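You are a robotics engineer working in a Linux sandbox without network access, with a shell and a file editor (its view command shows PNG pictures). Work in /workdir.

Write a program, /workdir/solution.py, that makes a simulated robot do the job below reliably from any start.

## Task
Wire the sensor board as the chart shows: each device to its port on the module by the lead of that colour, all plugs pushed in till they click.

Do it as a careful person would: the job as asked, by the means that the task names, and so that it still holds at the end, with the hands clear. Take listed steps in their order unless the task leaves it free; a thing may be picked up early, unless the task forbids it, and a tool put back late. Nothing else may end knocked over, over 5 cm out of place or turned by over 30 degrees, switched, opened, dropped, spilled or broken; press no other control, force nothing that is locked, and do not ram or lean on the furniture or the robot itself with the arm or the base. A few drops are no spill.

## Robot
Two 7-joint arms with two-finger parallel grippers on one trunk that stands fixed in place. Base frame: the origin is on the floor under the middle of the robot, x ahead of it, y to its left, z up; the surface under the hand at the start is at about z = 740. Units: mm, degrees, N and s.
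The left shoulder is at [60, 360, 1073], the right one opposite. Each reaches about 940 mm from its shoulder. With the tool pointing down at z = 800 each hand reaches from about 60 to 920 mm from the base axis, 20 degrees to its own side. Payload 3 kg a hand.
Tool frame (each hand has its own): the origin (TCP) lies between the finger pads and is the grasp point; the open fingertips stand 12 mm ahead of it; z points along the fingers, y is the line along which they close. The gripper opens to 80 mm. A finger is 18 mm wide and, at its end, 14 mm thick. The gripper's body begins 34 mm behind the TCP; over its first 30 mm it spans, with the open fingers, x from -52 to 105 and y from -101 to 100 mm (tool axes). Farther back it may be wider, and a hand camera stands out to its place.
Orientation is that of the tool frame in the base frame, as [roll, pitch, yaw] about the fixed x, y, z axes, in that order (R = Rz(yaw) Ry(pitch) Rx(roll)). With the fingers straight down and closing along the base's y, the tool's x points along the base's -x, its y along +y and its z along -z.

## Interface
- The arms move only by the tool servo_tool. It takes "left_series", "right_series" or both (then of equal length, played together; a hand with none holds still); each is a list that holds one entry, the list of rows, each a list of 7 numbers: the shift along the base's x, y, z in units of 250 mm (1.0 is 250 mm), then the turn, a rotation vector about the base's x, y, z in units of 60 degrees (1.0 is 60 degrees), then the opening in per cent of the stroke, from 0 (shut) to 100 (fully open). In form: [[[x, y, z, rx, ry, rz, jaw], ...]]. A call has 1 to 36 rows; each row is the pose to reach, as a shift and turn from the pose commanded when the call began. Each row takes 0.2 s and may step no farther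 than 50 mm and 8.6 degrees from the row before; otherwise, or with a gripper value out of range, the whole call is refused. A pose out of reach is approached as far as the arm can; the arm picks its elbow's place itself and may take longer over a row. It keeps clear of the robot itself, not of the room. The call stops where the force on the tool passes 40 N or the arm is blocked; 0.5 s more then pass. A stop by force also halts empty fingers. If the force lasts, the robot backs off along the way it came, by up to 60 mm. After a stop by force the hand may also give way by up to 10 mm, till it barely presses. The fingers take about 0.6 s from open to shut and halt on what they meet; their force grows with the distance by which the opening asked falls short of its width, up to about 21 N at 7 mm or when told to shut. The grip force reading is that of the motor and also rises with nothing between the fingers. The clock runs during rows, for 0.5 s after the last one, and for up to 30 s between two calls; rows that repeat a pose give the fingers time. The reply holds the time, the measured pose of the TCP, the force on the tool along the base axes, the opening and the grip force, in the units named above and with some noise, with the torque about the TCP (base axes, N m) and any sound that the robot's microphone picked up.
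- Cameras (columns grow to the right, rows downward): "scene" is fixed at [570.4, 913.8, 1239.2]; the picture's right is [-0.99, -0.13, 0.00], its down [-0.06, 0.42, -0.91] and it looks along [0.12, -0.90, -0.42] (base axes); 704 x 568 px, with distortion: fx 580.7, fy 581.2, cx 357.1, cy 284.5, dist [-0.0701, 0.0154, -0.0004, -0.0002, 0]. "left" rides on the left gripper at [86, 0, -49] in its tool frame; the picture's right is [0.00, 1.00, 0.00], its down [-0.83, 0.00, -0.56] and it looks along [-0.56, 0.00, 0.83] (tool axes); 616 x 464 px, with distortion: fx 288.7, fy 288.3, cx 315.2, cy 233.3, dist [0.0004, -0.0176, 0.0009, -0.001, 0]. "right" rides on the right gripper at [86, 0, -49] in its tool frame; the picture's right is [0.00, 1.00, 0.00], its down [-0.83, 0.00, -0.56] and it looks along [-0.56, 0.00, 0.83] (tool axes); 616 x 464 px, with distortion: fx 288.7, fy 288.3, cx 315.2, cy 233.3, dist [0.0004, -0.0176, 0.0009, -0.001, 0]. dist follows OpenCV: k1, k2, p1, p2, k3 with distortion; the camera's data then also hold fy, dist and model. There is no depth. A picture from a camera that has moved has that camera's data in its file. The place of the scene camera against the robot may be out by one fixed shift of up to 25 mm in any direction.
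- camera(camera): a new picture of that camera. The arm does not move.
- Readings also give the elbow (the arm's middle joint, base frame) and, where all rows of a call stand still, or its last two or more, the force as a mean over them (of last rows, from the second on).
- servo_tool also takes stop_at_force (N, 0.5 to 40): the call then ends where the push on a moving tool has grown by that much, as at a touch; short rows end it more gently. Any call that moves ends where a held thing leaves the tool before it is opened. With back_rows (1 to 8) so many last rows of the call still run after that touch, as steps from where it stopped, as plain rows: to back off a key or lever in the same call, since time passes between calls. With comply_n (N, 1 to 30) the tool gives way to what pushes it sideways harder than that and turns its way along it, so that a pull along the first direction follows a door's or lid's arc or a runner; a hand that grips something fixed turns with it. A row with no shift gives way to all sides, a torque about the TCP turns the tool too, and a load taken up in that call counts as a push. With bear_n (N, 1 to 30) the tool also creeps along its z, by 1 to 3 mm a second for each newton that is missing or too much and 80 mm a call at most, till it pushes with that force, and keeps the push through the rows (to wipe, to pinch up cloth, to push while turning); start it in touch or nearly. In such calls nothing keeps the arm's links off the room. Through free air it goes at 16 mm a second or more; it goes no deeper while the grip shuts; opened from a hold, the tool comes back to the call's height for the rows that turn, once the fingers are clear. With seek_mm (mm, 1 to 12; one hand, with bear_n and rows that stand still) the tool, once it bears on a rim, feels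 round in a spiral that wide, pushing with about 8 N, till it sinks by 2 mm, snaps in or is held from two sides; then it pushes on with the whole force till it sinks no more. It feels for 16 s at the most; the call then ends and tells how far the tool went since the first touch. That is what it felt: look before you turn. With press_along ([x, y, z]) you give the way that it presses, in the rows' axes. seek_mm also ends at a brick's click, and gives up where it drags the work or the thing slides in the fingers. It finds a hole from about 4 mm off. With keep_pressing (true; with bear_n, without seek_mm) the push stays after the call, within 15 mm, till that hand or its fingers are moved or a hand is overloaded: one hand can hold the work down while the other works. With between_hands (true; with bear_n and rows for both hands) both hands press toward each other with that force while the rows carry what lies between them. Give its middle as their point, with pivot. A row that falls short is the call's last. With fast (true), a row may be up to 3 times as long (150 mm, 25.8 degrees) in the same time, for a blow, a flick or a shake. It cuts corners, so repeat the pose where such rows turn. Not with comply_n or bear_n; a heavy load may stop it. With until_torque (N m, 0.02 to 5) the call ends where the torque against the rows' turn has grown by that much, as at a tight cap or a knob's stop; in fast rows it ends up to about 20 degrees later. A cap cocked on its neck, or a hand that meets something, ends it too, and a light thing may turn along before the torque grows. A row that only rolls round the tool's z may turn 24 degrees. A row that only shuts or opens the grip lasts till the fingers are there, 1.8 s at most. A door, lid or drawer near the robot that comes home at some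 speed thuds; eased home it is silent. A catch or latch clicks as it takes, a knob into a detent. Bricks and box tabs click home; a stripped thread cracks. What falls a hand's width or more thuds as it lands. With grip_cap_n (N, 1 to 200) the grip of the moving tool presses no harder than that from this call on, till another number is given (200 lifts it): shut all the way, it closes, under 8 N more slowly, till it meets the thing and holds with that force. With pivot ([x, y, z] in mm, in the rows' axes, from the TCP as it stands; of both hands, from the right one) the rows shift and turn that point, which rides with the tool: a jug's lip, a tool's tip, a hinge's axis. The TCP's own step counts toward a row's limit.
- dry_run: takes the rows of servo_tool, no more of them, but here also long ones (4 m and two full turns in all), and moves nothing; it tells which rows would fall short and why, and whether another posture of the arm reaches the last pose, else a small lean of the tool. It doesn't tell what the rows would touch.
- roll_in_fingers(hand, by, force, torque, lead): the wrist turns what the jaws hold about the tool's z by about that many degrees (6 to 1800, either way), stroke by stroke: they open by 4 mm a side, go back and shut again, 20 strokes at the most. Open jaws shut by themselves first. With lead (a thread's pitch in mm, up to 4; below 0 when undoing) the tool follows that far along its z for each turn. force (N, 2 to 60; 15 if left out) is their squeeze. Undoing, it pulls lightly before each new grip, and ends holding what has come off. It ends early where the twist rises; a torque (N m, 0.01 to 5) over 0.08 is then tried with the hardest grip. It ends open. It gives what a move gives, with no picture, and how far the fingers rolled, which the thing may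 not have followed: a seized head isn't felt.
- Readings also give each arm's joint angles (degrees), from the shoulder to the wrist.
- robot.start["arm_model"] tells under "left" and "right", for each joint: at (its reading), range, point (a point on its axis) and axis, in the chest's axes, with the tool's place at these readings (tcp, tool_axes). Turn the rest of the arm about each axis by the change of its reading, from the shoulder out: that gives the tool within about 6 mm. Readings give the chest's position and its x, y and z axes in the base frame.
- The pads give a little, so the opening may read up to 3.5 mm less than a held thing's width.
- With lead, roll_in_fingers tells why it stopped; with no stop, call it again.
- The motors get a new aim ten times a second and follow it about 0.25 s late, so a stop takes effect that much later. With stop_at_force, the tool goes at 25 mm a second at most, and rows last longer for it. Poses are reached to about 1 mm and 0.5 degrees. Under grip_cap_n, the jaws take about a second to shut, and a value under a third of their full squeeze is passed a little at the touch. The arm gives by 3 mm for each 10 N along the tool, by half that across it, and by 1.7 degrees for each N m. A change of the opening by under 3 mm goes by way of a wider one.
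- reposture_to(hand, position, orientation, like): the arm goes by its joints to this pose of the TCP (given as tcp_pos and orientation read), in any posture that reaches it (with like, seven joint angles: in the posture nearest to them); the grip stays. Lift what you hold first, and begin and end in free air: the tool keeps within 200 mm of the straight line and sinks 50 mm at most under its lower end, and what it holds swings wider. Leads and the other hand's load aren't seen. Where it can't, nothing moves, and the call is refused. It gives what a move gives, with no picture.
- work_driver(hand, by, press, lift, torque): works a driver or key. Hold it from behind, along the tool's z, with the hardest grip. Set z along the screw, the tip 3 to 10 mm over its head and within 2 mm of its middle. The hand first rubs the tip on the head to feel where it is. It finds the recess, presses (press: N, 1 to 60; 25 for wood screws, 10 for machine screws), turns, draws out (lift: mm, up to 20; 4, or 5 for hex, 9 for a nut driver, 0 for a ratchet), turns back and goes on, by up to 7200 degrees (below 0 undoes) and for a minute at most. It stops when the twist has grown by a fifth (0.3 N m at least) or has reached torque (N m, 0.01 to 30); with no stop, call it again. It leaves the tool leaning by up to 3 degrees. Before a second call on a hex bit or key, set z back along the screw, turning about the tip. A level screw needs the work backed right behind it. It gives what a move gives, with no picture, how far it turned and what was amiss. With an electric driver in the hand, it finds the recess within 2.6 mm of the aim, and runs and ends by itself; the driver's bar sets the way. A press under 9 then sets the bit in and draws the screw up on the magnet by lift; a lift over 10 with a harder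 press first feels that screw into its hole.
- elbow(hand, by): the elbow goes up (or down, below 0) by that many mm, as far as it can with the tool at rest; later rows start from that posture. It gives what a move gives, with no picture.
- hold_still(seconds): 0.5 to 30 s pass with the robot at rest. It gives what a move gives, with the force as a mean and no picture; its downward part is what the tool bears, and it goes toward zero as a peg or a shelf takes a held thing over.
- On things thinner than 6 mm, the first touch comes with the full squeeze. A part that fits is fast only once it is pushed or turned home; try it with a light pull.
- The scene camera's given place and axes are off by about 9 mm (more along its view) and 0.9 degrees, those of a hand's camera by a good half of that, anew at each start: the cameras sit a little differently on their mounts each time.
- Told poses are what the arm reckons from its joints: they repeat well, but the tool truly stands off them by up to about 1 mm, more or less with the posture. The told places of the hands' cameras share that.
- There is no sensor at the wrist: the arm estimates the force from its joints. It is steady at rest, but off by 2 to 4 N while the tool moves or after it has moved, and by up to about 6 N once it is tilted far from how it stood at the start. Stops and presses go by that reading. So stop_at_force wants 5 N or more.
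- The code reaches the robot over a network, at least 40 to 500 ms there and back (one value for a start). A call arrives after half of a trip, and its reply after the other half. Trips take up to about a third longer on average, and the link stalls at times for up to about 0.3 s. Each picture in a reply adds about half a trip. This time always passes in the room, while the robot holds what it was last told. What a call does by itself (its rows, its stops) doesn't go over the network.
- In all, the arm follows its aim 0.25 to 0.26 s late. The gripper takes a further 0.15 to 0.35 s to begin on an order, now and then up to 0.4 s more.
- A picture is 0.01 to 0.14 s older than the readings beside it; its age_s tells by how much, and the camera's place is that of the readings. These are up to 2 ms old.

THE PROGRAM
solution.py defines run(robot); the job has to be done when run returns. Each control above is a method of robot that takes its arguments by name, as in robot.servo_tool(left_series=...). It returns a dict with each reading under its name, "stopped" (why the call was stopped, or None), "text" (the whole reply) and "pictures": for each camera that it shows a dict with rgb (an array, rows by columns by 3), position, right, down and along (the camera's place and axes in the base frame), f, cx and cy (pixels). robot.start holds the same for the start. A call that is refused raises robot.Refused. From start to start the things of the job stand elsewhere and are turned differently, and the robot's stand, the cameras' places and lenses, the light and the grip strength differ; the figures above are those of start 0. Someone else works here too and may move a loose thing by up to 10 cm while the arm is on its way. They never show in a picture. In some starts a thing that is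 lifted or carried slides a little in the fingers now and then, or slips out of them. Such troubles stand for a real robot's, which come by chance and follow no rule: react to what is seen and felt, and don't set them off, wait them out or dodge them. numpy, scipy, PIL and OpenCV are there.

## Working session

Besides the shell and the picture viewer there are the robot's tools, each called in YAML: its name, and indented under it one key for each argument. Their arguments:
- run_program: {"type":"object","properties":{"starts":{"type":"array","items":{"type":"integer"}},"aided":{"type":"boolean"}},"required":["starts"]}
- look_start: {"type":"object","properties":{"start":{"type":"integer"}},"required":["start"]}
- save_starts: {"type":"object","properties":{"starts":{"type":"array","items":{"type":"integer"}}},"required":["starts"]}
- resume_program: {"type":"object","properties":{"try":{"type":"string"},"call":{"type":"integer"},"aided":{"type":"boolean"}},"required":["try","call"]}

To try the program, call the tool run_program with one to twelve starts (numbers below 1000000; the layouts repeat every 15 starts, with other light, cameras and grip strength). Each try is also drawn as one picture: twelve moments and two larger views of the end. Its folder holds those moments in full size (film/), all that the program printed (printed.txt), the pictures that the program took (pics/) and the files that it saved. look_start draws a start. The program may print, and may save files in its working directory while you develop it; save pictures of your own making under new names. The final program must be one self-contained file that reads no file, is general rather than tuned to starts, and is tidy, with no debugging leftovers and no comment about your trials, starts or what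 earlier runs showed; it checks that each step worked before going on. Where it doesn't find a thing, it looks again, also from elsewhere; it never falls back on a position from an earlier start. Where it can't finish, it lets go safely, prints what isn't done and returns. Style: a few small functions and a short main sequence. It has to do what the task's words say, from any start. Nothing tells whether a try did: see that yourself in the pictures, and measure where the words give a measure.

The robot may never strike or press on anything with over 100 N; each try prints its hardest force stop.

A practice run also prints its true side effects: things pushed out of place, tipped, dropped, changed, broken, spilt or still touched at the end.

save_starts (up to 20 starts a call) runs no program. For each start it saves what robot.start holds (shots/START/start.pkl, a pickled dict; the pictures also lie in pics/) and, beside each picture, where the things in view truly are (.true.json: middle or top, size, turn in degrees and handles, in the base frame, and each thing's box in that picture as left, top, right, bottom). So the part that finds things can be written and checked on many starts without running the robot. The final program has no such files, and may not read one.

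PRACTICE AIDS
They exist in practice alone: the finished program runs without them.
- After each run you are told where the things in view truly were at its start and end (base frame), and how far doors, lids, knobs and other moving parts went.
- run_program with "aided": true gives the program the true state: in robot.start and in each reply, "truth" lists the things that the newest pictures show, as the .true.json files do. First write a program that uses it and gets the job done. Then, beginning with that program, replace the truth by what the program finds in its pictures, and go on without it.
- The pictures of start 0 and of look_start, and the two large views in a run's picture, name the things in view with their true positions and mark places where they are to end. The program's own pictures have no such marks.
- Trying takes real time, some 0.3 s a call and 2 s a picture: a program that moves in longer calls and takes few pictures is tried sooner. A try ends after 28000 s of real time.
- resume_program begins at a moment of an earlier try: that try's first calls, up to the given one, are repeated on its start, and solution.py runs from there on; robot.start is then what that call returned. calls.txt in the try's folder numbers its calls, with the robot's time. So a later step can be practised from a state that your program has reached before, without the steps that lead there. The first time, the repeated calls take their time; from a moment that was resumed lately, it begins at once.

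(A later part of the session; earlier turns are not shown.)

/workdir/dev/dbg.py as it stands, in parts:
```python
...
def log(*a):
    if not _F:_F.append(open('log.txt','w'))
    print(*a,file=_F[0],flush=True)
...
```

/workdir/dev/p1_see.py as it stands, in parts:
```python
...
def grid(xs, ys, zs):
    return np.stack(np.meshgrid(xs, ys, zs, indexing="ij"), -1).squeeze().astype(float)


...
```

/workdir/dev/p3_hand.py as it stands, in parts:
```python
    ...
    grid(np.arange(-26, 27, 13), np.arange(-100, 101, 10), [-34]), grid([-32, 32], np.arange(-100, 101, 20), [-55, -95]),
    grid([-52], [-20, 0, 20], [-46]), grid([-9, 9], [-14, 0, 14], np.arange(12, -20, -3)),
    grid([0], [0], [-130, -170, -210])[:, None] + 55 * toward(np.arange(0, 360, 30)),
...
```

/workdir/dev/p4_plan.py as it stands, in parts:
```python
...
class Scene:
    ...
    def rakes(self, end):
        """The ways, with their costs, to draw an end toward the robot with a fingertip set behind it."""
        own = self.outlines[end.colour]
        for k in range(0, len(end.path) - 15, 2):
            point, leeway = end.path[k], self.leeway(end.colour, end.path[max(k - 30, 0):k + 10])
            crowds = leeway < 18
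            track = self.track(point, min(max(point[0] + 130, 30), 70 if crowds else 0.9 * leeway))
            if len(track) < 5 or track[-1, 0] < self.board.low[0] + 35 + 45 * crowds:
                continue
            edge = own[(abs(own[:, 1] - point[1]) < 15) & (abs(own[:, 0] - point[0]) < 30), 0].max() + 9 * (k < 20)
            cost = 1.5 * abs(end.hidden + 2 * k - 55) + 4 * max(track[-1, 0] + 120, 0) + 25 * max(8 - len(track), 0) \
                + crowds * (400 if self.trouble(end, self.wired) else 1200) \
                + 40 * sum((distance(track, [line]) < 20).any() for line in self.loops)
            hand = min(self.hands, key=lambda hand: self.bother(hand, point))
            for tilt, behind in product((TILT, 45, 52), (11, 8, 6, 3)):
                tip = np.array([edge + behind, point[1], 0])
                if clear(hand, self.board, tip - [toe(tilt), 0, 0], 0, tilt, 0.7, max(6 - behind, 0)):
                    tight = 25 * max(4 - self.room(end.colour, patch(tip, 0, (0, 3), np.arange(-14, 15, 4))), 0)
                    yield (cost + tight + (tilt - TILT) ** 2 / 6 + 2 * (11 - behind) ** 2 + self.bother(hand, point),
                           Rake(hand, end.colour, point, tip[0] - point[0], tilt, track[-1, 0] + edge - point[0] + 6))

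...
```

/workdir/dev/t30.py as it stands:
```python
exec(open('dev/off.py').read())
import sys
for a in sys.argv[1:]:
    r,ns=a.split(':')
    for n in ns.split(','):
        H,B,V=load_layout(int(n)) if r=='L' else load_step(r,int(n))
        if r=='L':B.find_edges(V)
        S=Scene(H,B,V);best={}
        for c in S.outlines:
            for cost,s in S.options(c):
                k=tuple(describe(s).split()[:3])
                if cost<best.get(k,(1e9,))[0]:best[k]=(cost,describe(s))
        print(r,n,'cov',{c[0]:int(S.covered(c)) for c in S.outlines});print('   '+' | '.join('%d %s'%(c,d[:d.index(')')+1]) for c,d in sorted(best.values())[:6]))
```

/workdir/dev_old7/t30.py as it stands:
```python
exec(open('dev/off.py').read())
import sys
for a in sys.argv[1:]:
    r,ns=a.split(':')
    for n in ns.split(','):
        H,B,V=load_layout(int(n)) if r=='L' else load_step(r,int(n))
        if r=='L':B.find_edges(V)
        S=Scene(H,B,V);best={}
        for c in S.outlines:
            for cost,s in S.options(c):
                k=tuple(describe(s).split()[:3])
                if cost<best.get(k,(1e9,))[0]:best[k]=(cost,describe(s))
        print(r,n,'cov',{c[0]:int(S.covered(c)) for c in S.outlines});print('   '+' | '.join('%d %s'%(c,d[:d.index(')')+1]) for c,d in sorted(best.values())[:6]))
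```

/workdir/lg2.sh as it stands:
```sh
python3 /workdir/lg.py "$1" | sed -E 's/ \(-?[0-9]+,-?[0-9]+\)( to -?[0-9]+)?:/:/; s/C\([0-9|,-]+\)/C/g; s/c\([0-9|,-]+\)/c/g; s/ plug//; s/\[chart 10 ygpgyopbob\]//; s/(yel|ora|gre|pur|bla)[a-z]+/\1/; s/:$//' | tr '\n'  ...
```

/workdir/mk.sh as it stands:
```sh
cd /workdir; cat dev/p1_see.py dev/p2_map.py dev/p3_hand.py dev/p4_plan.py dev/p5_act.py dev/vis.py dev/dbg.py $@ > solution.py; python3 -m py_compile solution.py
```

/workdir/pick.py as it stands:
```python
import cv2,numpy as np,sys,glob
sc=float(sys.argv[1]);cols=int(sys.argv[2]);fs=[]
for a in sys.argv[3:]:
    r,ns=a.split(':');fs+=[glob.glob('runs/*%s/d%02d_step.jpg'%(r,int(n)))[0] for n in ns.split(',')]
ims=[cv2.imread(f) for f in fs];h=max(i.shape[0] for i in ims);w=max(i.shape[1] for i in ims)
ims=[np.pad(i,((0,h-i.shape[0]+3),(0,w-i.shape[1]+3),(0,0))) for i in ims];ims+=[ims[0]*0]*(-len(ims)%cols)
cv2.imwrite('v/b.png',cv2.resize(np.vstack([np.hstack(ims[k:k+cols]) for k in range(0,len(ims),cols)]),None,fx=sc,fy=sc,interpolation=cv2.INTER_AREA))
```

```bash
cd /workdir && python3 - <<'E'
def sub(f,a,b):
    s=open(f).read();assert s.count(a)==1,(f,a,s.count(a));open(f,'w').write(s.replace(a,b))
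sub('dev/p3_hand.py',"grid([-9, 9], [-14, 0, 14], np.arange(12, -20, -3))","grid([-9, 9], [-16, 0, 16], np.arange(12, -20, -3))")
f='dev/p4_plan.py'
sub(f,'''        for k in range(0, len(end.path) - 15, 2):
            point, leeway = end.path[k], self.leeway(end.colour, end.path[max(k - 30, 0):k + 10])
''','''        for k, point in enumerate(end.path[:-15]):
            if k % 3 and point[0] < -20:        # only at the board's foot does every millimetre count
                continue
            leeway = self.leeway(end.colour, end.path[max(k - 30, 0):k + 10])
''')
sub(f,"(11, 8, 6, 3))","(11, 8, 6, 3, 0))")
E
time python3 dev/t30.py 030_start127:6,7,8 030_start120:4,5,6,8,10,11,12,13 030_start129:5 030_start122:5 028_start100:4,5,6 028_start98:4,5,6; grep -h "STEP" runs/030_start120/log.txt | sed -n 4,13p
```

```text
030_start127 6 cov {'y': 0, 'o': 0, 'g': 0, 'p': 0, 'b': 0}
   1719 rake r black (3,-108) | 1804 rake l black (-12,153) | 3200 hold l green plug (-215,479) | 3200 hold l yellow plug (-175,479) | 3200 hold r green plug (-207,10) | 3200 hold r orange plug (-214,-326)
030_start127 7 cov {'y': 0, 'o': 0, 'g': 0, 'p': 0, 'b': 0}
   1778 rake r black (10,-182) | 3200 hold l green plug (-216,478) | 3200 hold l yellow plug (-175,478) | 3200 hold r green plug (-206,9) | 3203 hold r orange plug (-213,-326) | 3204 hold r purple plug (-173,-327)
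030_start127 8 cov {'o': 0, 'g': 0, 'p': 0, 'b': 0}
   1780 rake r black (10,-183) | 3200 hold l green plug (-216,479) | 3200 hold r green plug (-207,9) | 3201 hold r orange plug (-214,-326) | 3202 hold r purple plug (-173,-327)
030_start120 4 cov {'y': 1, 'o': 0, 'g': 0, 'p': 0, 'b': 0}
   1536 rake r purple (-5,-110) | 1571 rake r yellow (-44,43) | 1612 rake l yellow (-40,61) | 2033 rake l purple (-29,267) | 6038 hold r green plug (-214,-326) | 6298 hold l black plug (-122,142)
030_start120 5 cov {'y': 1, 'o': 0, 'g': 0, 'p': 0, 'b': 0}
   1646 rake r yellow (-68,31) | 1799 rake l yellow (-54,64) | 2292 rake r purple (-80,-61) | 2327 rake l purple (-14,267) | 2493 hold r green plug (-213,-326) | 2789 hold l green cable (-211,97)
030_start120 6 cov {'y': 1, 'o': 0, 'g': 0, 'p': 0, 'b': 0}
   1692 rake r yellow (-81,22) | 1777 rake l yellow (-71,63) | 2241 rake r purple (-82,-52) | 2260 rake l purple (-21,265) | 2407 hold r green plug (-214,-326) | 2704 hold l green cable (-211,97)
030_start120 8 cov {'y': 1, 'o': 0, 'g': 0, 'p': 0, 'b': 0}
   1808 rake l yellow (-3,268) | 1989 rake r yellow (-92,11) | 2300 hold r green plug (-213,-326) | 2596 hold l green cable (-211,97) | 3200 hold l black plug (-122,143) | 3200 hold l orange plug (-214,480)
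030_start120 10 cov {'y': 2, 'o': 0, 'p': 0, 'b': 0}
   2453 rake l yellow (-72,221) | 2645 hold l orange plug (-214,480) | 2645 hold r black plug (-173,-326) | 2645 hold r purple plug (-131,-330) | 2688 hold r orange plug (-173,11) | 3129 rake r yellow (-130,58)
030_start120 11 cov {'y': 2, 'o': 0, 'p': 0, 'b': 0}
   2353 rake l yellow (-101,273) | 2651 hold l orange plug (-214,480) | 2651 hold r black plug (-173,-327) | 2651 hold r purple plug (-129,-331) | 2683 hold r orange plug (-173,10) | 3179 rake r yellow (-124,58)
030_start120 12 cov {'y': 2, 'o': 0, 'p': 0, 'b': 0}
   2286 rake l yellow (-75,344) | 2647 hold l orange plug (-214,480) | 2647 hold r black plug (-174,-327) | 2647 hold r purple plug (-129,-332) | 2685 hold r orange plug (-173,10) | 3252 rake r yellow (-122,58)
030_start120 13 cov {'y': 2, 'o': 0, 'p': 1, 'b': 0}
   2260 rake l yellow (-90,377) | 2649 hold l orange plug (-214,480) | 2649 hold r black plug (-174,-328) | 2682 hold r orange plug (-173,10) | 2799 hold r purple plug (-129,-332) | 3255 rake r yellow (-122,59)
030_start129 5 cov {'y': 0, 'o': 0, 'g': 0, 'p': 1, 'b': 0}
   1548 rake r yellow (-5,-180) | 1630 rake l yellow (-8,196) | 3200 hold l black plug (-168,447) | 3200 hold l green plug (-214,483) | 3200 hold r orange plug (-213,-326) | 3268 hold l orange plug (-173,144)
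030_start122 5 cov {'y': 0, 'o': 0, 'g': 0, 'p': 0, 'b': 0}
   1475 rake r black (-19,-100) | 1958 rake l black (-23,90) | 2183 rake l yellow (-10,411) | 2937 rake r yellow (-108,59) | 5500 hold l green plug (-214,481) | 5923 hold r orange plug (-214,-327)
028_start100 4 cov {'y': 0, 'o': 0, 'g': 0, 'p': 0, 'b': 0}
   1390 rake r yellow (-77,-58) | 1441 rake l yellow (-34,264) | 1513 rake r black (2,-267) | 1965 rake l black (-26,81) | 7952 hold l purple plug (-193,481) | 7999 hold r purple plug (-137,15)
028_start100 5 cov {'y': 0, 'o': 0, 'g': 0, 'p': 0, 'b': 0}
   713 draw r yellow (-132,-108) | 1508 rake r black (2,-270) | 1889 rake l black (-22,65) | 5500 hold l purple plug (-193,482) | 5500 hold r yellow plug (-132,-108) | 5551 hold r purple plug (-137,15)
028_start100 6 cov {'y': 0, 'o': 0, 'g': 0, 'p': 0, 'b': 0}
   1504 rake r black (2,-270) | 1967 rake l black (-25,82) | 5500 hold l purple plug (-193,481) | 5503 hold r orange plug (-217,-325) | 5508 hold r yellow plug (-176,-324) | 5571 hold r purple plug (-137,15)
028_start98 4 cov {'y': 0, 'o': 1, 'g': 0, 'p': 0, 'b': 0}
   785 draw l orange (-152,302) | 1558 rake l yellow (-6,339) | 2052 rake r yellow (-14,-19) | 2060 rake l black (-109,190) | 2122 rake r black (-20,-260) | 5650 hold l orange plug (-152,302)
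028_start98 5 cov {'y': 0, 'o': 0, 'g': 0, 'p': 1, 'b': 1}
   1489 rake l yellow (-6,339) | 2028 rake l black (-142,192) | 2050 rake r black (-28,-184) | 2052 rake r yellow (-15,-19) | 5500 hold l orange plug (-218,482) | 5700 hold l green plug (-216,143)
028_start98 6 cov {'y': 0, 'o': 0, 'g': 0, 'p': 0, 'b': 1}
   737 draw l yellow (-136,396) | 2028 rake l black (-143,190) | 2050 rake r black (-28,-184) | 2300 hold l orange plug (-216,481) | 2500 hold l green plug (-217,142) | 2500 hold l yellow plug (-136,396)
STEP 4 call 91 t165 rake r purple (-5,-110) +9 t45 to -102
STEP 5 call 105 t188 rake r yellow (-68,31) +26 t32 to -66
STEP 6 call 119 t209 rake r yellow (-81,22) +24 t32 to -77
STEP 7 call 133 t230 draw r purple (-118,-163) to -134
STEP 8 call 151 t265 rake l yellow (-72,74) +14 t32 to -118
STEP 9 call 165 t286 hold r green plug (-213,-326) h-89 d427
STEP 10 call 213 t404 rake l yellow (-72,221) +22 t45 to -111
STEP 11 call 227 t425 rake l yellow (-101,273) +18 t32 to -116
STEP 12 call 242 t448 rake l yellow (-75,344) +24 t45 to -107
STEP 13 call 256 t470 rake l yellow (-87,382) +25 t32 to -106
real	1m57.688s
user	1m32.784s
sys	0m3.213s
```

```bash
cd /workdir && sh mk.sh
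```

```text
(no output)
```

run_program:
  starts: [142,157,135,144,137,145,143,148,141,146,138,139]

```text
start 142: the program ran to its end; ended at 981 s after 436 calls; force stops 0; side effects: none; picture: runs/034_start142/film.png
truly, at the start (base frame, mm): yellow lead middle [714.0, 158.0, 743.0]; yellow plug middle [681.0, 388.0, 747.0], turned 163.0 degrees; yellow plug middle [746.0, -72.0, 747.0], turned 176.0 degrees; green lead middle [573.0, 137.0, 743.0]; green plug middle [594.0, 368.0, 747.0], turned 162.0 degrees; green plug middle [550.0, -95.0, 747.0], turned 160.0 degrees; purple lead middle [639.0, 134.0, 743.0]; purple plug middle [633.0, 367.0, 747.0], turned 157.0 degrees; purple plug middle [643.0, -98.0, 747.0], turned 169.0 degrees; orange lead middle [599.0, -62.0, 743.0]; orange plug middle [609.0, 171.0, 747.0], turned 153.0 degrees; orange plug middle [587.0, -294.0, 747.0], turned 165.0 degrees; black lead middle [763.0, -33.0, 743.0]; black plug middle [750.0, 199.0, 747.0], turned 170.0 degrees; black plug middle [775.0, -265.0, 747.0], turned 169.0 degrees
truly, at the end (base frame, mm): yellow lead middle [644.0, 247.0, 769.0]; yellow plug middle [748.0, 375.0, 790.0], turned 91.0 degrees; yellow plug middle [747.0, 108.0, 790.0], turned 88.0 degrees; green lead middle [629.0, 224.0, 762.0]; green plug middle [748.0, 303.0, 790.0], turned 90.0 degrees; green plug middle [747.0, 150.0, 790.0], turned 90.0 degrees; purple lead middle [640.0, 104.0, 764.0]; purple plug middle [747.0, 230.0, 790.0], turned 135.0 degrees; purple plug middle [747.0, -18.0, 790.0], turned 105.0 degrees; orange lead middle [634.0, -44.0, 763.0]; orange plug middle [747.0, 66.0, 790.0], turned -90.0 degrees; orange plug middle [747.0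, -145.0, 790.0], turned -64.0 degrees; black lead middle [629.0, -146.0, 764.0]; black plug middle [747.0, -60.0, 790.0], turned 92.0 degrees; black plug middle [747.0, -220.0, 790.0], turned 30.0 degrees

start 157: the program ran to its end; ended at 1159 s after 505 calls; force stops 0; side effects: none; picture: runs/034_start157/film.png
truly, at the start (base frame, mm): yellow lead middle [714.0, 158.0, 743.0]; yellow plug middle [681.0, 388.0, 747.0], turned 163.0 degrees; yellow plug middle [746.0, -72.0, 747.0], turned 176.0 degrees; green lead middle [573.0, 137.0, 743.0]; green plug middle [594.0, 368.0, 747.0], turned 162.0 degrees; green plug middle [550.0, -95.0, 747.0], turned 160.0 degrees; purple lead middle [639.0, 134.0, 743.0]; purple plug middle [633.0, 367.0, 747.0], turned 157.0 degrees; purple plug middle [643.0, -98.0, 747.0], turned 169.0 degrees; orange lead middle [599.0, -62.0, 743.0]; orange plug middle [609.0, 171.0, 747.0], turned 153.0 degrees; orange plug middle [587.0, -294.0, 747.0], turned 165.0 degrees; black lead middle [763.0, -33.0, 743.0]; black plug middle [750.0, 199.0, 747.0], turned 170.0 degrees; black plug middle [775.0, -265.0, 747.0], turned 169.0 degrees
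truly, at the end (base frame, mm): yellow lead middle [645.0, 244.0, 763.0]; yellow plug middle [748.0, 375.0, 790.0], turned 172.0 degrees; yellow plug middle [747.0, 108.0, 790.0], turned 91.0 degrees; green lead middle [628.0, 232.0, 762.0]; green plug middle [748.0, 303.0, 790.0], turned -48.0 degrees; green plug middle [747.0, 150.0, 790.0], turned 93.0 degrees; purple lead middle [639.0, 106.0, 764.0]; purple plug middle [747.0, 231.0, 790.0], turned 48.0 degrees; purple plug middle [747.0, -18.0, 790.0], turned -137.0 degrees; orange lead middle [635.0, -41.0, 762.0]; orange plug middle [747.0, 66.0, 790.0], turned 124.0 degrees; orange plug middle [747.0, -145.0, 790.0], turned -52.0 degrees; black lead middle [633.0, -148.0, 763.0]; black plug middle [747.0, -61.0, 790.0], turned 91.0 degrees; black plug middle [747.0, -220.0, 790.0], turned 90.0 degrees

start 135: the program ran to its end; ended at 1512 s after 604 calls; force stops 0; side effects: none; picture: runs/034_start135/film.png
truly, at the start (base frame, mm): yellow lead middle [762.0, 215.0, 743.0]; yellow plug middle [797.0, 444.0, 747.0], turned 158.0 degrees; yellow plug middle [708.0, -11.0, 747.0], turned 155.0 degrees; green lead middle [557.0, 108.0, 743.0]; green plug middle [560.0, 340.0, 747.0], turned 166.0 degrees; green plug middle [553.0, -124.0, 747.0], turned 165.0 degrees; purple lead middle [758.0, 74.0, 744.0]; purple plug middle [727.0, 304.0, 747.0], turned 13.0 degrees; purple plug middle [756.0, -158.0, 747.0], turned 179.0 degrees; orange lead middle [601.0, 20.0, 743.0]; orange plug middle [601.0, 252.0, 747.0], turned 155.0 degrees; orange plug middle [599.0, -213.0, 747.0], turned 167.0 degrees; black lead middle [647.0, 84.0, 743.0]; black plug middle [660.0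, 316.0, 747.0], turned 164.0 degrees; black plug middle [633.0, -148.0, 747.0], turned 162.0 degrees
truly, at the end (base frame, mm): yellow lead middle [646.0, 242.0, 765.0]; yellow plug middle [747.0, 375.0, 791.0], turned 93.0 degrees; yellow plug middle [747.0, 108.0, 791.0], turned 87.0 degrees; green lead middle [631.0, 215.0, 759.0]; green plug middle [747.0, 303.0, 789.0], turned 59.0 degrees; green plug middle [747.0, 150.0, 790.0], turned 149.0 degrees; purple lead middle [639.0, 107.0, 763.0]; purple plug middle [747.0, 231.0, 789.0], turned -1.0 degrees; purple plug middle [747.0, -18.0, 790.0], turned 124.0 degrees; orange lead middle [634.0, -38.0, 762.0]; orange plug middle [747.0, 66.0, 789.0], turned 4.0 degrees; orange plug middle [747.0, -145.0, 790.0], turned 85.0 degrees; black lead middle [629.0, -145.0, 763.0]; black plug middle [747.0, -61.0, 791.0], turned 142.0 degrees; black plug middle [747.0, -220.0, 789.0], turned 170.0 degrees

start 144: the program ran to its end; ended at 1061 s after 412 calls; force stops 0; side effects: none; picture: runs/034_start144/film.png
truly, at the start (base frame, mm): yellow lead middle [757.0, 5.0, 743.0]; yellow plug middle [755.0, 237.0, 747.0], turned 156.0 degrees; yellow plug middle [758.0, -228.0, 747.0], turned 168.0 degrees; green lead middle [559.0, 155.0, 743.0]; green plug middle [549.0, 387.0, 747.0], turned 169.0 degrees; green plug middle [567.0, -77.0, 747.0], turned 168.0 degrees; purple lead middle [648.0, 130.0, 743.0]; purple plug middle [674.0, 361.0, 747.0], turned 145.0 degrees; purple plug middle [620.0, -101.0, 747.0], turned 159.0 degrees; orange lead middle [590.0, -53.0, 743.0]; orange plug middle [587.0, 180.0, 747.0], turned 146.0 degrees; orange plug middle [591.0, -285.0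, 747.0], turned 168.0 degrees; black lead middle [634.0, 150.0, 745.0]; black plug middle [617.0, 380.0, 747.0], turned -2.0 degrees; black plug middle [678.0, -78.0, 747.0], turned -165.0 degrees; thumb nut middle [610.0, -495.0, 753.0], turned -90.0 degrees
truly, at the end (base frame, mm): yellow lead middle [644.0, 242.0, 773.0]; yellow plug middle [748.0, 374.0, 790.0], turned 90.0 degrees; yellow plug middle [747.0, 108.0, 790.0], turned 90.0 degrees; green lead middle [629.0, 232.0, 762.0]; green plug middle [748.0, 303.0, 790.0], turned -6.0 degrees; green plug middle [747.0, 150.0, 789.0], turned 103.0 degrees; purple lead middle [640.0, 104.0, 763.0]; purple plug middle [747.0, 230.0, 790.0], turned 106.0 degrees; purple plug middle [747.0, -18.0, 790.0], turned 173.0 degrees; orange lead middle [634.0, -42.0, 763.0]; orange plug middle [747.0, 66.0, 789.0], turned 6.0 degrees; orange plug middle [747.0, -145.0, 790.0], turned 112.0 degrees; black lead middle [629.0, -137.0, 764.0]; black plug middle [747.0, -61.0, 790.0], turned 127.0 degrees; black plug middle [747.0, -220.0, 790.0], turned 78.0 degrees
truly, parts that move: spray bottle trigger turns from 0 (shut) to 20 (open) degrees: -0 at the start, -0 to -0 on the way, -0 at the end

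start 137: the program ran to its end; ended at 989 s after 407 calls; force stops 0; side effects: none; picture: runs/034_start137/film.png
truly, at the start (base frame, mm): yellow lead middle [726.0, 205.0, 743.0]; yellow plug middle [753.0, 436.0, 747.0], turned 142.0 degrees; yellow plug middle [698.0, -26.0, 747.0], turned 162.0 degrees; green lead middle [556.0, 81.0, 743.0]; green plug middle [557.0, 313.0, 747.0], turned 166.0 degrees; green plug middle [553.0, -152.0, 747.0], turned 166.0 degrees; purple lead middle [613.0, 108.0, 743.0]; purple plug middle [605.0, 341.0, 747.0], turned 146.0 degrees; purple plug middle [617.0, -124.0, 747.0], turned 168.0 degrees; orange lead middle [575.0, -27.0, 743.0]; orange plug middle [573.0, 206.0, 747.0], turned 149.0 degrees; orange plug middle [567.0, -259.0, 747.0], turned 158.0 degrees; black lead middle [749.0, 70.0, 743.0]; black plug middle [754.0, 303.0, 747.0], turned 166.0 degrees; black plug middle [744.0, -162.0, 747.0], turned 164.0 degrees
truly, at the end (base frame, mm): yellow lead middle [643.0, 244.0, 767.0]; yellow plug middle [748.0, 375.0, 790.0], turned -101.0 degrees; yellow plug middle [747.0, 108.0, 790.0], turned -117.0 degrees; green lead middle [629.0, 227.0, 762.0]; green plug middle [748.0, 303.0, 790.0], turned -87.0 degrees; green plug middle [747.0, 150.0, 790.0], turned 93.0 degrees; purple lead middle [639.0, 107.0, 768.0]; purple plug middle [748.0, 231.0, 790.0], turned 92.0 degrees; purple plug middle [747.0, -18.0, 790.0], turned 52.0 degrees; orange lead middle [635.0, -43.0, 762.0]; orange plug middle [747.0, 66.0, 790.0], turned 86.0 degrees; orange plug middle [747.0, -145.0, 791.0], turned 34.0 degrees; black lead middle [629.0, -146.0, 763.0]; black plug middle [747.0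, -61.0, 790.0], turned 96.0 degrees; black plug middle [747.0, -220.0, 790.0], turned 75.0 degrees

start 145: the program ran to its end; ended at 1021 s after 417 calls; force stops 2, the hardest at 40 N; side effects: none; picture: runs/034_start145/film.png
truly, at the start (base frame, mm): yellow lead middle [710.0, 119.0, 743.0]; yellow plug middle [735.0, 350.0, 747.0], turned 149.0 degrees; yellow plug middle [684.0, -112.0, 747.0], turned 161.0 degrees; green lead middle [573.0, 141.0, 743.0]; green plug middle [573.0, 373.0, 747.0], turned 167.0 degrees; green plug middle [572.0, -92.0, 747.0], turned 166.0 degrees; purple lead middle [633.0, 113.0, 743.0]; purple plug middle [623.0, 345.0, 747.0], turned 158.0 degrees; purple plug middle [642.0, -119.0, 747.0], turned 170.0 degrees; orange lead middle [597.0, 21.0, 743.0]; orange plug middle [597.0, 253.0, 747.0], turned 155.0 degrees; orange plug middle [594.0, -212.0, 747.0], turned 167.0 degrees; black lead middle [756.0, -91.0, 743.0]; black plug middle [736.0, 140.0, 747.0], turned 172.0 degrees; black plug middle [774.0, -323.0, 747.0], turned 171.0 degrees
truly, at the end (base frame, mm): yellow lead middle [643.0, 240.0, 767.0]; yellow plug middle [748.0, 374.0, 790.0], turned 111.0 degrees; yellow plug middle [747.0, 108.0, 790.0], turned 34.0 degrees; green lead middle [630.0, 232.0, 761.0]; green plug middle [748.0, 303.0, 790.0], turned 92.0 degrees; green plug middle [747.0, 150.0, 790.0], turned 90.0 degrees; purple lead middle [639.0, 106.0, 766.0]; purple plug middle [748.0, 231.0, 790.0], turned 115.0 degrees; purple plug middle [747.0, -18.0, 790.0], turned 60.0 degrees; orange lead middle [634.0, -41.0, 763.0]; orange plug middle [747.0, 65.0, 790.0], turned 120.0 degrees; orange plug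 middle [747.0, -145.0, 790.0], turned 55.0 degrees; black lead middle [628.0, -137.0, 765.0]; black plug middle [747.0, -60.0, 790.0], turned -90.0 degrees; black plug middle [747.0, -220.0, 790.0], turned -90.0 degrees

start 143: the program ran to its end; ended at 1058 s after 471 calls; force stops 0; side effects: none; picture: runs/034_start143/film.png
truly, at the start (base frame, mm): yellow lead middle [754.0, 160.0, 743.0]; yellow plug middle [759.0, 392.0, 747.0], turned 154.0 degrees; yellow plug middle [748.0, -73.0, 747.0], turned 166.0 degrees; green lead middle [557.0, 120.0, 743.0]; green plug middle [545.0, 352.0, 747.0], turned 170.0 degrees; green plug middle [569.0, -113.0, 747.0], turned 169.0 degrees; purple lead middle [643.0, 133.0, 743.0]; purple plug middle [663.0, 365.0, 747.0], turned 148.0 degrees; purple plug middle [621.0, -98.0, 747.0], turned 163.0 degrees; orange lead middle [719.0, 79.0, 743.0]; orange plug middle [721.0, 311.0, 747.0], turned 152.0 degrees; orange plug middle [715.0, -154.0, 747.0], turned -80.0 degrees; black lead middle [702.0, -34.0, 743.0]; black plug middle [665.0, 195.0, 747.0], turned 172.0 degrees; black plug middle [743.0, -263.0, 747.0], turned 174.0 degrees; spray bottle trigger middle [307.0, 730.0, 1155.0], turned to -0.0 degrees (shut 0.0, open 20.0)
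truly, at the end (base frame, mm): yellow lead middle [644.0, 244.0, 762.0]; yellow plug middle [747.0, 375.0, 790.0], turned 123.0 degrees; yellow plug middle [747.0, 108.0, 789.0], turned 107.0 degrees; green lead middle [629.0, 232.0, 763.0]; green plug middle [747.0, 303.0, 791.0], turned 159.0 degrees; green plug middle [747.0, 150.0, 790.0], turned 84.0 degrees; purple lead middle [639.0, 110.0, 768.0]; purple plug middle [747.0, 231.0, 790.0], turned 92.0 degrees; purple plug middle [747.0, -18.0, 790.0], turned 76.0 degrees; orange lead middle [634.0, -42.0, 763.0]; orange plug middle [747.0, 66.0, 790.0], turned 115.0 degrees; orange plug middle [747.0, -145.0, 790.0], turned -103.0 degrees; black lead middle [632.0, -137.0, 760.0]; black plug middle [747.0, -60.0, 790.0], turned 90.0 degrees; black plug middle [747.0, -220.0, 789.0], turned 92.0 degrees
truly, parts that move: spray bottle trigger turns from 0 (shut) to 20 (open) degrees: -0 at the start, -0 to -0 on the way, -0 at the end

start 148: the program ran to its end; ended at 1202 s after 537 calls; force stops 0; side effects: none; picture: runs/034_start148/film.png
truly, at the start (base frame, mm): yellow lead middle [730.0, 176.0, 743.0]; yellow plug middle [749.0, 406.0, 747.0], turned 160.0 degrees; yellow plug middle [716.0, -56.0, 747.0], turned 168.0 degrees; green lead middle [627.0, 178.0, 743.0]; green plug middle [680.0, 404.0, 747.0], turned 161.0 degrees; green plug middle [556.0, -43.0, 747.0], turned 148.0 degrees; purple lead middle [735.0, 94.0, 744.0]; purple plug middle [719.0, 327.0, 747.0], turned 0.0 degrees; purple plug middle [751.0, -138.0, 747.0], turned -174.0 degrees; orange lead middle [607.0, -33.0, 744.0]; orange plug middle [580.0, 197.0, 747.0], turned 9.0 degrees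; orange plug middle [595.0, -264.0, 747.0], turned 173.0 degrees; black lead middle [765.0, -75.0, 743.0]; black plug middle [742.0, 157.0, 747.0], turned 169.0 degrees; black plug middle [794.0, -306.0, 747.0], turned 169.0 degrees; spray bottle trigger middle [307.0, 730.0, 1155.0], turned to -0.0 degrees (shut 0.0, open 20.0)
truly, at the end (base frame, mm): yellow lead middle [641.0, 241.0, 769.0]; yellow plug middle [747.0, 375.0, 789.0], turned 9.0 degrees; yellow plug middle [747.0, 109.0, 791.0], turned 26.0 degrees; green lead middle [628.0, 230.0, 761.0]; green plug middle [747.0, 303.0, 790.0], turned -37.0 degrees; green plug middle [747.0, 150.0, 790.0], turned 129.0 degrees; purple lead middle [639.0, 109.0, 766.0]; purple plug middle [747.0, 231.0, 789.0], turned -89.0 degrees; purple plug middle [747.0, -18.0, 790.0], turned -91.0 degrees; orange lead middle [634.0, -39.0, 764.0]; orange plug middle [747.0, 66.0, 790.0], turned -38.0 degrees; orange plug middle [747.0, -145.0, 790.0], turned 11.0 degrees; black lead middle [629.0, -143.0, 763.0]; black plug middle [747.0, -60.0, 790.0], turned 106.0 degrees; black plug middle [747.0, -220.0, 790.0], turned 174.0 degrees
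truly, parts that move: spray bottle trigger turns from 0 (shut) to 20 (open) degrees: -0 at the start, -0 to -0 on the way, -0 at the end

start 141: the program ran to its end; ended at 971 s after 421 calls; force stops 0; side effects: none; picture: runs/034_start141/film.png
truly, at the start (base frame, mm): yellow lead middle [716.0, 38.0, 743.0]; yellow plug middle [714.0, 271.0, 747.0], turned 147.0 degrees; yellow plug middle [726.0, -194.0, 747.0], turned 165.0 degrees; green lead middle [601.0, 160.0, 745.0]; green plug middle [576.0, 382.0, 747.0], turned 177.0 degrees; green plug middle [735.0, -5.0, 751.0], turned 55.0 degrees; purple lead middle [740.0, 153.0, 750.0]; purple plug middle [716.0, 384.0, 747.0], turned 5.0 degrees; purple plug middle [719.0, -74.0, 750.0], turned 172.0 degrees; orange lead middle [585.0, 26.0, 744.0]; orange plug middle [660.0, 242.0, 747.0], turned 140.0 degrees; orange plug middle [566.0, -203.0, 747.0], turned 175.0 degrees; black lead middle [736.0, -51.0, 744.0]; black plug middle [725.0, 181.0, 747.0], turned 177.0 degrees; black plug middle [757.0, -283.0, 747.0], turned 2.0 degrees
truly, at the end (base frame, mm): yellow lead middle [644.0, 242.0, 763.0]; yellow plug middle [748.0, 375.0, 790.0], turned -88.0 degrees; yellow plug middle [747.0, 108.0, 790.0], turned -92.0 degrees; green lead middle [628.0, 232.0, 764.0]; green plug middle [748.0, 303.0, 790.0], turned -170.0 degrees; green plug middle [747.0, 150.0, 790.0], turned 88.0 degrees; purple lead middle [643.0, 109.0, 764.0]; purple plug middle [747.0, 230.0, 790.0], turned 88.0 degrees; purple plug middle [747.0, -18.0, 790.0], turned 89.0 degrees; orange lead middle [633.0, -43.0, 765.0]; orange plug middle [748.0, 66.0, 790.0], turned 87.0 degrees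; orange plug middle [747.0, -145.0, 790.0], turned -26.0 degrees; black lead middle [628.0, -146.0, 763.0]; black plug middle [747.0, -60.0, 790.0], turned -89.0 degrees; black plug middle [747.0, -220.0, 790.0], turned -91.0 degrees

start 146: the program ran to its end; ended at 1135 s after 427 calls; force stops 0; side effects: none; picture: runs/034_start146/film.png
truly, at the start (base frame, mm): yellow lead middle [717.0, -15.0, 745.0]; yellow plug middle [740.0, 214.0, 747.0], turned 171.0 degrees; yellow plug middle [717.0, -244.0, 747.0], turned -6.0 degrees; green lead middle [559.0, 85.0, 743.0]; green plug middle [562.0, 317.0, 747.0], turned 167.0 degrees; green plug middle [556.0, -148.0, 747.0], turned 165.0 degrees; purple lead middle [721.0, 204.0, 745.0]; purple plug middle [688.0, 434.0, 747.0], turned 50.0 degrees; purple plug middle [756.0, -26.0, 747.0], turned -68.0 degrees; orange lead middle [580.0, -4.0, 743.0]; orange plug middle [590.0, 228.0, 747.0], turned 153.0 degrees; orange plug middle [569.0, -236.0, 747.0], turned 165.0 degrees; black lead middle [709.0, -89.0, 743.0]; black plug middle [758.0, 134.0, 747.0], turned 169.0 degrees; black plug middle [659.0, -314.0, 747.0], turned 164.0 degrees
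truly, at the end (base frame, mm): yellow lead middle [645.0, 242.0, 762.0]; yellow plug middle [748.0, 375.0, 790.0], turned 33.0 degrees; yellow plug middle [747.0, 108.0, 790.0], turned 91.0 degrees; green lead middle [628.0, 232.0, 763.0]; green plug middle [748.0, 303.0, 790.0], turned 55.0 degrees; green plug middle [747.0, 150.0, 790.0], turned 100.0 degrees; purple lead middle [639.0, 107.0, 764.0]; purple plug middle [747.0, 230.0, 790.0], turned -91.0 degrees; purple plug middle [747.0, -18.0, 790.0], turned -92.0 degrees; orange lead middle [634.0, -41.0, 763.0]; orange plug middle [748.0, 66.0, 790.0], turned 91.0 degrees; orange plug middle [747.0, -145.0, 790.0], turned 158.0 degrees; black lead middle [629.0, -145.0, 764.0]; black plug middle [747.0, -61.0, 791.0], turned 152.0 degrees; black plug middle [747.0, -220.0, 790.0], turned -86.0 degrees

start 138: the program ran to its end; ended at 1018 s after 387 calls; force stops 0; side effects: none; picture: runs/034_start138/film.png
truly, at the start (base frame, mm): yellow lead middle [718.0, 119.0, 745.0]; yellow plug middle [749.0, 339.0, 747.0], turned -179.0 degrees; yellow plug middle [574.0, -31.0, 748.0], turned -77.0 degrees; green lead middle [549.0, 86.0, 743.0]; green plug middle [541.0, 318.0, 747.0], turned 168.0 degrees; green plug middle [556.0, -147.0, 747.0], turned 170.0 degrees; purple lead middle [639.0, 111.0, 743.0]; purple plug middle [640.0, 344.0, 747.0], turned 149.0 degrees; purple plug middle [636.0, -121.0, 747.0], turned 168.0 degrees; orange lead middle [595.0, 27.0, 743.0]; orange plug middle [591.0, 259.0, 747.0], turned 153.0 degrees; orange plug middle [598.0, -206.0, 747.0], turned 170.0 degrees; black lead middle [731.0, -33.0, 743.0]; black plug middle [723.0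, 199.0, 747.0], turned 165.0 degrees; black plug middle [737.0, -266.0, 747.0], turned 165.0 degrees; thumb nut middle [610.0, -495.0, 753.0], turned -90.0 degrees
truly, at the end (base frame, mm): yellow lead middle [644.0, 244.0, 769.0]; yellow plug middle [747.0, 108.0, 790.0], turned -92.0 degrees; yellow plug middle [747.0, 375.0, 790.0], turned -90.0 degrees; green lead middle [628.0, 222.0, 763.0]; green plug middle [747.0, 303.0, 790.0], turned -90.0 degrees; green plug middle [747.0, 150.0, 790.0], turned 88.0 degrees; purple lead middle [639.0, 110.0, 768.0]; purple plug middle [747.0, 231.0, 790.0], turned 137.0 degrees; purple plug middle [747.0, -17.0, 790.0], turned 73.0 degrees; orange lead middle [634.0, -43.0, 764.0]; orange plug middle [747.0, 66.0, 790.0], turned -3.0 degrees; orange plug middle [747.0, -145.0, 791.0], turned -11.0 degrees; black lead middle [628.0, -140.0, 764.0]; black plug middle [747.0, -60.0, 790.0], turned -90.0 degrees; black plug middle [747.0, -220.0, 790.0], turned -92.0 degrees

start 139: the program ran to its end; ended at 1019 s after 426 calls; force stops 0; side effects: none; picture: runs/034_start139/film.png
truly, at the start (base frame, mm): yellow lead middle [743.0, 58.0, 743.0]; yellow plug middle [754.0, 290.0, 747.0], turned 152.0 degrees; yellow plug middle [731.0, -175.0, 747.0], turned 165.0 degrees; green lead middle [545.0, 85.0, 743.0]; green plug middle [549.0, 317.0, 747.0], turned 166.0 degrees; green plug middle [539.0, -148.0, 747.0], turned 165.0 degrees; purple lead middle [637.0, 135.0, 743.0]; purple plug middle [653.0, 367.0, 747.0], turned 147.0 degrees; purple plug middle [619.0, -97.0, 747.0], turned 161.0 degrees; orange lead middle [639.0, -82.0, 743.0]; orange plug middle [657.0,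 150.0, 747.0], turned 140.0 degrees; orange plug middle [630.0, -314.0, 747.0], turned 161.0 degrees; black lead middle [672.0, 21.0, 743.0]; black plug middle [671.0, 254.0, 747.0], turned 167.0 degrees; black plug middle [672.0, -211.0, 747.0], turned 166.0 degrees
truly, at the end (base frame, mm): yellow lead middle [643.0, 243.0, 764.0]; yellow plug middle [747.0, 374.0, 791.0], turned -93.0 degrees; yellow plug middle [747.0, 108.0, 790.0], turned -92.0 degrees; green lead middle [628.0, 223.0, 765.0]; green plug middle [748.0, 303.0, 790.0], turned 77.0 degrees; green plug middle [747.0, 150.0, 790.0], turned 79.0 degrees; purple lead middle [638.0, 109.0, 769.0]; purple plug middle [748.0, 231.0, 790.0], turned 95.0 degrees; purple plug middle [747.0, -18.0, 790.0], turned 79.0 degrees; orange lead middle [634.0, -43.0, 764.0]; orange plug middle [747.0, 66.0, 790.0], turned -90.0 degrees; orange plug middle [747.0, -145.0, 790.0], turned -14.0 degrees; black lead middle [629.0, -146.0, 765.0]; black plug middle [747.0, -61.0, 791.0], turned 109.0 degrees; black plug middle [747.0, -220.0, 790.0], turned 63.0 degrees
```

```bash
cd /workdir; sh lg2.sh '034*' | sed -E 's/ FAR[0-9]+[lr]//g'
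```

```text
034_start135 |1 draw r gre|2 draw l ora|3 draw r bla|4 rake r pur|5 rake l pur|6 draw l pur|7 hold r gre: C + +|8 hold l ora: C + +|9 rake l yel|10 rake l yel|11 rake l yel|12 rake l yel|13 rake l yel|14 rake l yel|15 rake l yel|16 rake l yel|17 rake l yel|18 rake l yel|19 rake l yel|20 rake l yel|21 hold l yel cable: c C C +|22 mend 0: POP464 C + +|23 hold l pur: C R x535 + +|24 hold r bla: C + +|25 DONE t1510
034_start137 |1 draw l gre|2 draw r ora|3 draw r pur|4 rake r yel|5 rake r bla|6 draw r bla|7 hold l gre: C + +|8 rake l yel|9 rake l yel|10 hold l yel: C R + +|11 hold r ora: C + +|12 hold r pur: C R + +|13 hold r bla: C + +|14 DONE t986
034_start138 |1 draw l gre|2 draw r ora|3 draw l pur|4 rake r bla|5 hold r gre: c c C R + +|6 hold r bla cable: C C + +|7 hold l yel: C R + +|8 hold r ora: C + +|9 hold l pur: C + +|10 DONE t1017
034_start139 |1 draw l gre|2 draw r ora|3 draw l pur|4 rake r bla|5 draw r bla|6 rake r yel|7 rake l yel|8 rake l yel|9 hold l yel: C R + +|10 hold r ora: c c C + +|11 hold r gre: C R + +|12 hold l pur: C R + +|13 hold r bla: C + +|14 DONE t1017
034_start141 |1 draw r ora|2 draw l gre|3 rake l pur|4 draw l pur|5 rake r bla|6 rake r bla|7 rake r bla|8 draw r bla|9 hold r bla: C + +|10 rake r yel|11 hold r yel: C + +|12 hold l pur: C R + +|13 hold r ora: C + +|14 hold l gre: C R + +|15 DONE t970
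034_start142 |1 draw l gre|2 draw r ora|3 draw r pur|4 rake l yel|5 draw l yel|6 rake r bla|7 rake r bla|8 rake r bla|9 rake r bla|10 hold r ora: c c C + +|11 hold r pur: C + +|12 hold r bla: C + +|13 hold r gre: C + +|14 hold l yel: C R + +|15 DONE t980
034_start143 |1 draw r gre|2 draw r pur|3 rake l ora|4 draw l ora|5 rake l yel|6 draw l yel|7 rake r bla|8 hold r bla cable: C C + +|9 rake l ora: ELBOW614@226|10 rake l ora|11 rake l yel|12 rake l ora|13 hold r ora: C + +|14 hold l yel: C R + +|15 hold l gre: C R + +|16 hold l pur: C R + +|17 DONE t1058
034_start144 |1 draw l gre|2 draw r ora|3 draw l bla|4 draw r pur|5 draw l bla|6 rake r yel|7 rake r yel|8 hold l gre: C + +|9 hold r pur: C R + +|10 draw r yel|11 hold l bla: C + +|12 hold r ora: C + +|13 hold r yel: C R + +|14 DONE t1060
034_start145 |1 draw l gre|2 draw r ora|3 draw r pur|4 rake r yel|5 draw r yel|6 rake r bla|7 hold r bla: passed142r|8 hold r bla: passed152r|9 hold r bla cable: C C + +|10 hold r ora: C + +|11 hold l gre: C R + +|12 hold r yel: C R + +|13 hold r pur: C R + +|14 DONE t1021
034_start146 |1 draw l gre|2 draw r ora|3 draw r bla|4 rake l pur|5 draw l pur|6 rake r yel|7 rake r yel|8 rake r yel|9 hold r yel cable: C C + +|10 hold l pur: C + +|11 hold r ora: C + +|12 hold l gre: C R + +|13 hold r bla: C + +|14 DONE t1132
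034_start148 |1 draw l ora|2 draw r gre|3 draw l ora|4 rake r yel|5 draw r yel|6 rake l pur|7 draw l pur|8 rake r bla|9 rake r bla|10 rake r bla|11 rake r bla|12 rake r bla|13 rake r bla|14 rake r bla|15 rake r bla|16 rake r bla|17 rake r bla|18 hold r bla: C + +|19 hold l ora: C + +|20 hold l gre: C R + +|21 hold l pur: c C R + +|22 hold r yel: C R + +|23 DONE t1201
034_start157 |1 draw l gre|2 draw r ora|3 draw r pur|4 rake l yel|5 draw l yel|6 rake r bla|7 rake r bla|8 rake r bla|9 rake r bla|10 rake l bla|11 rake r bla|12 rake r bla|13 hold r bla cable|14 hold r bla cable: c C C + +|15 hold l yel: C + +|16 hold r ora: C + +|17 hold l gre: THUD406 left406l|18 hold r pur: C R + +|19 hold l gre: C R + +|20 DONE t1159|
```

```bash
cd /workdir && cat > dev/rk.py <<'E'
import glob,re,sys
for f in sorted(sum((glob.glob('runs/%s/log.txt'%a) for a in sys.argv[1:]),[])):
    L=open(f).read().split('\n')
    for i,l in enumerate(L):
        m=re.search(r'STEP (\d+).*rake (\w) (\w+) \((-?\d+),(-?\d+)\) \+(\d+) t(\d+) to (\S+)',l)
        if m:
            out=[]
            for l2 in L[i+1:i+14]:
                if l2.startswith('LOOK'):break
                m2=re.match(r'\s+\d+ (\w) \[([^\]]+)\].* E([\d.]+) F \[([^\]]+)\]',l2)
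                if m2 and m2[1]==m[2]:
                    p=[float(x) for x in m2[2].split()]
                    if p[2]<39:out.append('%.0f/%.1f%s'%(p[0],p[2],'!' if 'force' in l2 else ''))
            print(f[14:17],m[1],m[2],m[3][:3],m[4],m[5],'+'+m[6],'t'+m[7],'to',m[8],':',' '.join(out))
E
python3 dev/rk.py 034_start148 034_start157 034_start142 034_start141 034_start135; grep -n "STEP 7" -A26 runs/034_start145/log.txt | cut -c1-170; python3 pick.py 0.6 3 034_start148:8,9,12,15,17,18 034_start157:6,8,11 034_start145:6,7,8
```

```text
135 4 r pur -5 -109 +9 t45 to -102 : -20/36.8 -2/21.1! -3/21.0! -3/20.5! -102/20.9
135 5 l pur -63 244 +14 t45 to -118 : -51/37.0 -50/31.9 -50/16.5! -51/16.5 -118/17.1
135 9 l yel -68 94 +18 t45 to -111 : -52/37.0 -50/31.5 -50/15.8! -50/15.7 -111/17.3
135 10 l yel -119 76 +13 t32 to -139 : 
135 11 l yel -116 94 +12 t32 to -136 : -102/36.3 -101/32.6 -101/16.0! -101/17.0 -136/17.4
135 12 l yel -69 263 +19 t45 to -79 : -52/36.7 -52/32.2 -52/16.1! -52/16.9 -81/16.8
135 13 l yel -136 75 +11 t32 to -157 : 
135 14 l yel -135 93 +12 t32 to -156 : 
135 15 l yel -134 111 +12 t32 to -154 : -118/36.7 -118/33.0 -119/16.5! -118/16.5 -154/18.2
135 16 l yel -87 272 +27 t45 to -84 : -62/36.6 -61/31.9 -61/16.6! -61/16.6 -85/18.1
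135 17 l yel -48 329 +14 t52 to -83 : -53/36.9 -37/31.6 -37/19.9! -37/19.8! -83/19.8
135 18 l yel -75 359 +32 t52 to -75 : -52/36.7 -46/31.3 -47/16.0! -46/16.5 -75/17.4
135 19 l yel -75 379 +26 t45 to -78 : -52/36.2 -52/32.1 -51/26.1! -52/23.8! -78/24.8
135 20 l yel -83 394 +22 t45 to -93 : -63/37.4 -63/31.2 -63/16.6! -63/16.6 -93/18.1
141 3 l pur -42 340 +13 t32 to -117 : -50/37.2 -28/32.2 -29/14.3! -29/14.6 -117/15.7
141 5 r bla -8 -257 +21 t52 to -107 : -21/36.4 -1/33.1! -1/21.4! -1/21.6! -25/26.1!
141 6 r bla -26 -257 +23 t45 to -108 : -28/36.9 -7/32.0 -6/14.4! -6/14.4 -48/16.0!
141 7 r bla -61 -259 +24 t32 to -109 : -52/36.7 -37/32.3 -37/14.4! -37/14.4 -110/15.7
141 10 r yel -90 -138 +12 t32 to -118 : -76/36.8 -78/31.4 -77/14.4! -77/15.5 -118/15.3
142 4 l yel -77 347 +12 t32 to -122 : -65/37.2 -64/31.7 -64/15.9! -64/15.9 -122/17.6
142 6 r bla 8 -183 +3 t52 to -105 : -20/36.4 -15/35.8!
142 7 r bla 2 -109 +10 t52 to -105 : -20/36.9 1/32.7! 0/23.3! 1/19.5! -105/19.5
142 8 r bla 3 -183 +9 t52 to -105 : -21/36.6 -1/33.1! -1/19.3! -2/19.4! -105/19.7
142 9 r bla -87 -221 +13 t32 to -114 : -72/36.9 -72/32.1 -72/15.7! -72/16.9 -115/17.1
148 4 r yel -45 -1 +11 t32 to -106 : -51/36.4 -33/32.8 -34/15.4! -34/15.4 -105/16.2
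148 6 l pur -68 228 +13 t45 to -119 : -56/37.7 -57/31.9 -57/15.6! -57/16.7 -120/17.2
148 8 r bla -10 33 +8 t52 to -32 : -29/37.6 -19/27.8!
148 9 r bla 1 -109 +11 t52 to -73 : -20/37.0 2/31.6! 2/18.9! 2/18.9 -74/20.3
148 10 r bla 8 -183 +4 t52 to -84 : -20/36.3 -0/33.4!
148 11 r bla -15 -84 +12 t45 to -69 : -26/37.3 -14/25.4! -15/19.3! -15/19.3 -69/20.1
148 12 r bla -16 -100 +12 t45 to -72 : -27/36.4 -14/23.5! -14/19.2! -15/19.4 -72/20.0
148 13 r bla 3 -182 +10 t52 to -84 : -20/35.7 2/33.9! 1/29.3! 1/27.1! -84/28.3
148 14 r bla -25 -72 +14 t45 to -71 : -33/36.8 -13/20.9 -12/15.2! -12/16.1 -71/16.5
148 15 r bla -23 -183 +19 t45 to -77 : -29/36.6 -6/31.4 -6/15.0! -6/16.1 -77/16.5
148 16 r bla -47 -227 +21 t52 to -82 : -52/37.1 -30/30.5 -30/14.8! -30/15.0 -83/15.9
148 17 r bla -84 -255 +17 t32 to -99 : -66/37.4 -66/31.5 -66/15.6! -66/15.5 -100/17.0
157 4 l yel -78 352 +13 t32 to -118 : -65/36.2 -65/32.6 -65/15.1! -65/15.1 -119/16.4
157 6 r bla 6 -183 +6 t52 to -102 : -19/36.4 -0/33.3!
157 7 r bla 1 -109 +10 t52 to -101 : -19/36.4 1/33.2! 1/18.7! 1/18.8 -102/19.6
157 8 r bla 5 -183 +7 t52 to -103 : -21/36.3 1/33.4!
157 9 r bla -13 -41 +11 t52 to -96 : -27/36.0 -15/25.9! -16/18.8! -16/18.8 -96/19.9
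157 10 l bla -12 153 +9 t45 to -32 : -28/36.9 -16/24.6! -15/18.5! -15/19.6 -34/20.0
157 11 r bla -18 -22 +10 t45 to -94 : -32/36.8 -15/23.2! -14/16.4! -14/16.4 -95/17.3
157 12 r bla -23 -182 +18 t45 to -93 : -28/37.4 -7/31.7 -7/15.0! -7/15.0 -94/15.9
117:STEP 7 call 137 t294 hold r black plug (-83,-327) h-98 d427
118-  138 l [-215.2  380.1  235.2] h-0 E0.3 F [-2  1  1] g28.1 q [-109   33   97  148  -85   22 -122]    
119-  139 r [ -77.9 -283.2  165.6] h-98 E0.7 F [ 0  0 -1] g22.0 q [-20  42  43  95 -56  81 -38]    
120-  141 r [ -83.1 -313.   165.6] h-99 E0.7 F [-1 -1  0] g22.0 q [-23  39  43  98 -56  78 -40]    
121-  142 r [ -82.8 -312.9   45. ] h-99 E12.0 F [-1  0  0] g22.0 q [-20  52  37  96 -64  72 -33] the force on the tool passed its limit at 40   
122-  143 r [ -82.9 -314.1  164.6] h-99 E1.3 F [ 1  1 -2] g22.0 q [-23  40  43  97 -56  79 -40]    
123-  144 both [-215.   260.   234.8] h-0 E0.2 g28.1 F[-3  2  0] [-215.6  -99.2  234.5] h0 E1.1 g22.0 F[0 1 1]    
124-  repost right [-54.  19.  82. 136. -77.  32. -92.] [-216.  -99.  234.] 22.0
125-LOOK 8 call 147 
126-STEP 8 call 147 t314 hold r black plug (-84,-327) h-98 d427
127-  148 l [-215.   380.7  235.2] h0 E0.7 F [-2 -1  2] g28.1 q [-109   33   97  148  -85   23 -122]    
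128-  149 r [ -78.3 -282.3  165.2] h-98 E1.1 F [-1  2  0] g22.0 q [-22  44  47  94 -58  82 -38]    
129-  151 r [ -82.9 -314.6  164.4] h-99 E1.5 F [-1  1 -1] g22.0 q [-26  41  46  98 -58  80 -39]    
130-  152 r [ -82.8 -312.9   47.4] h-99 E14.4 F [0 0 0] g22.0 q [-21  53  40  95 -66  74 -32] the force on the tool passed its limit at 40   
131-  153 r [ -83.5 -313.3  164.1] h-99 E1.2 F [-2  0  0] g22.0 q [-25  41  46  98 -58  80 -38]    
132-  154 both [-214.6  258.9  235.1] h0 E1.1 g28.1 F[-2  2  2] [-215.   -99.6  235.2] h0 E0.4 g22.0 F[-1  1  1]    
133-LOOK 9 call 156 
134-STEP 9 call 156 t331 hold r black cable (-78,-281) h-98 d417
135-  157 l [-215.4  380.1  234.3] h-0 E0.9 F [-2  1  1] g28.1 q [-109   34   97  148  -85   23 -122]    
136-  158 r [ -72.3 -237.   165. ] h-99 E0.3 F [ 1  1 -2] g22.0 q [-15  46  45  89 -56  85 -36]    
137-  160 r [ -78.7 -280.6  166.2] h-101 E1.5 F [0 1 0] g22.0 q [-43  43  58 106 -44  57 -46]    
138-  161 r [ -78.6 -282.4   29.4] h-100 E1.2 F [ 0 -1  0] g22.0 q [-35  55  46 103 -54  47 -41]    
139-  162 r [ -78.5 -281.9   12.5] h-100 E4.5 F [-1  0  1] g22.0 q [-34  57  44 102 -55  45 -41] the force on the tool changed by as much as    
140-  163 r [ -79.1 -283.1   12.7] h-100 E1.4 F [ 0  0 -1] g22.0 q [-34  57  44 102 -55  45 -41]    
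141-  164 r [ -79.1 -283.1   12.7] h-100 E0.0 F [ 0  0 -1] g3.2 q [-34  57  44 102 -55  45 -41]    
142-  165 r [ -78.8 -282.8  189.8] h-100 E0.5 F [0 1 0] g3.2 q [-44  40  59 106 -40  58 -48]    
143-  166 r [-134.9 -197.7  547.2] h-90 E0.4 F [0 1 0] g3.2 q [-12  27  58  63 -51 120 -61]    
```

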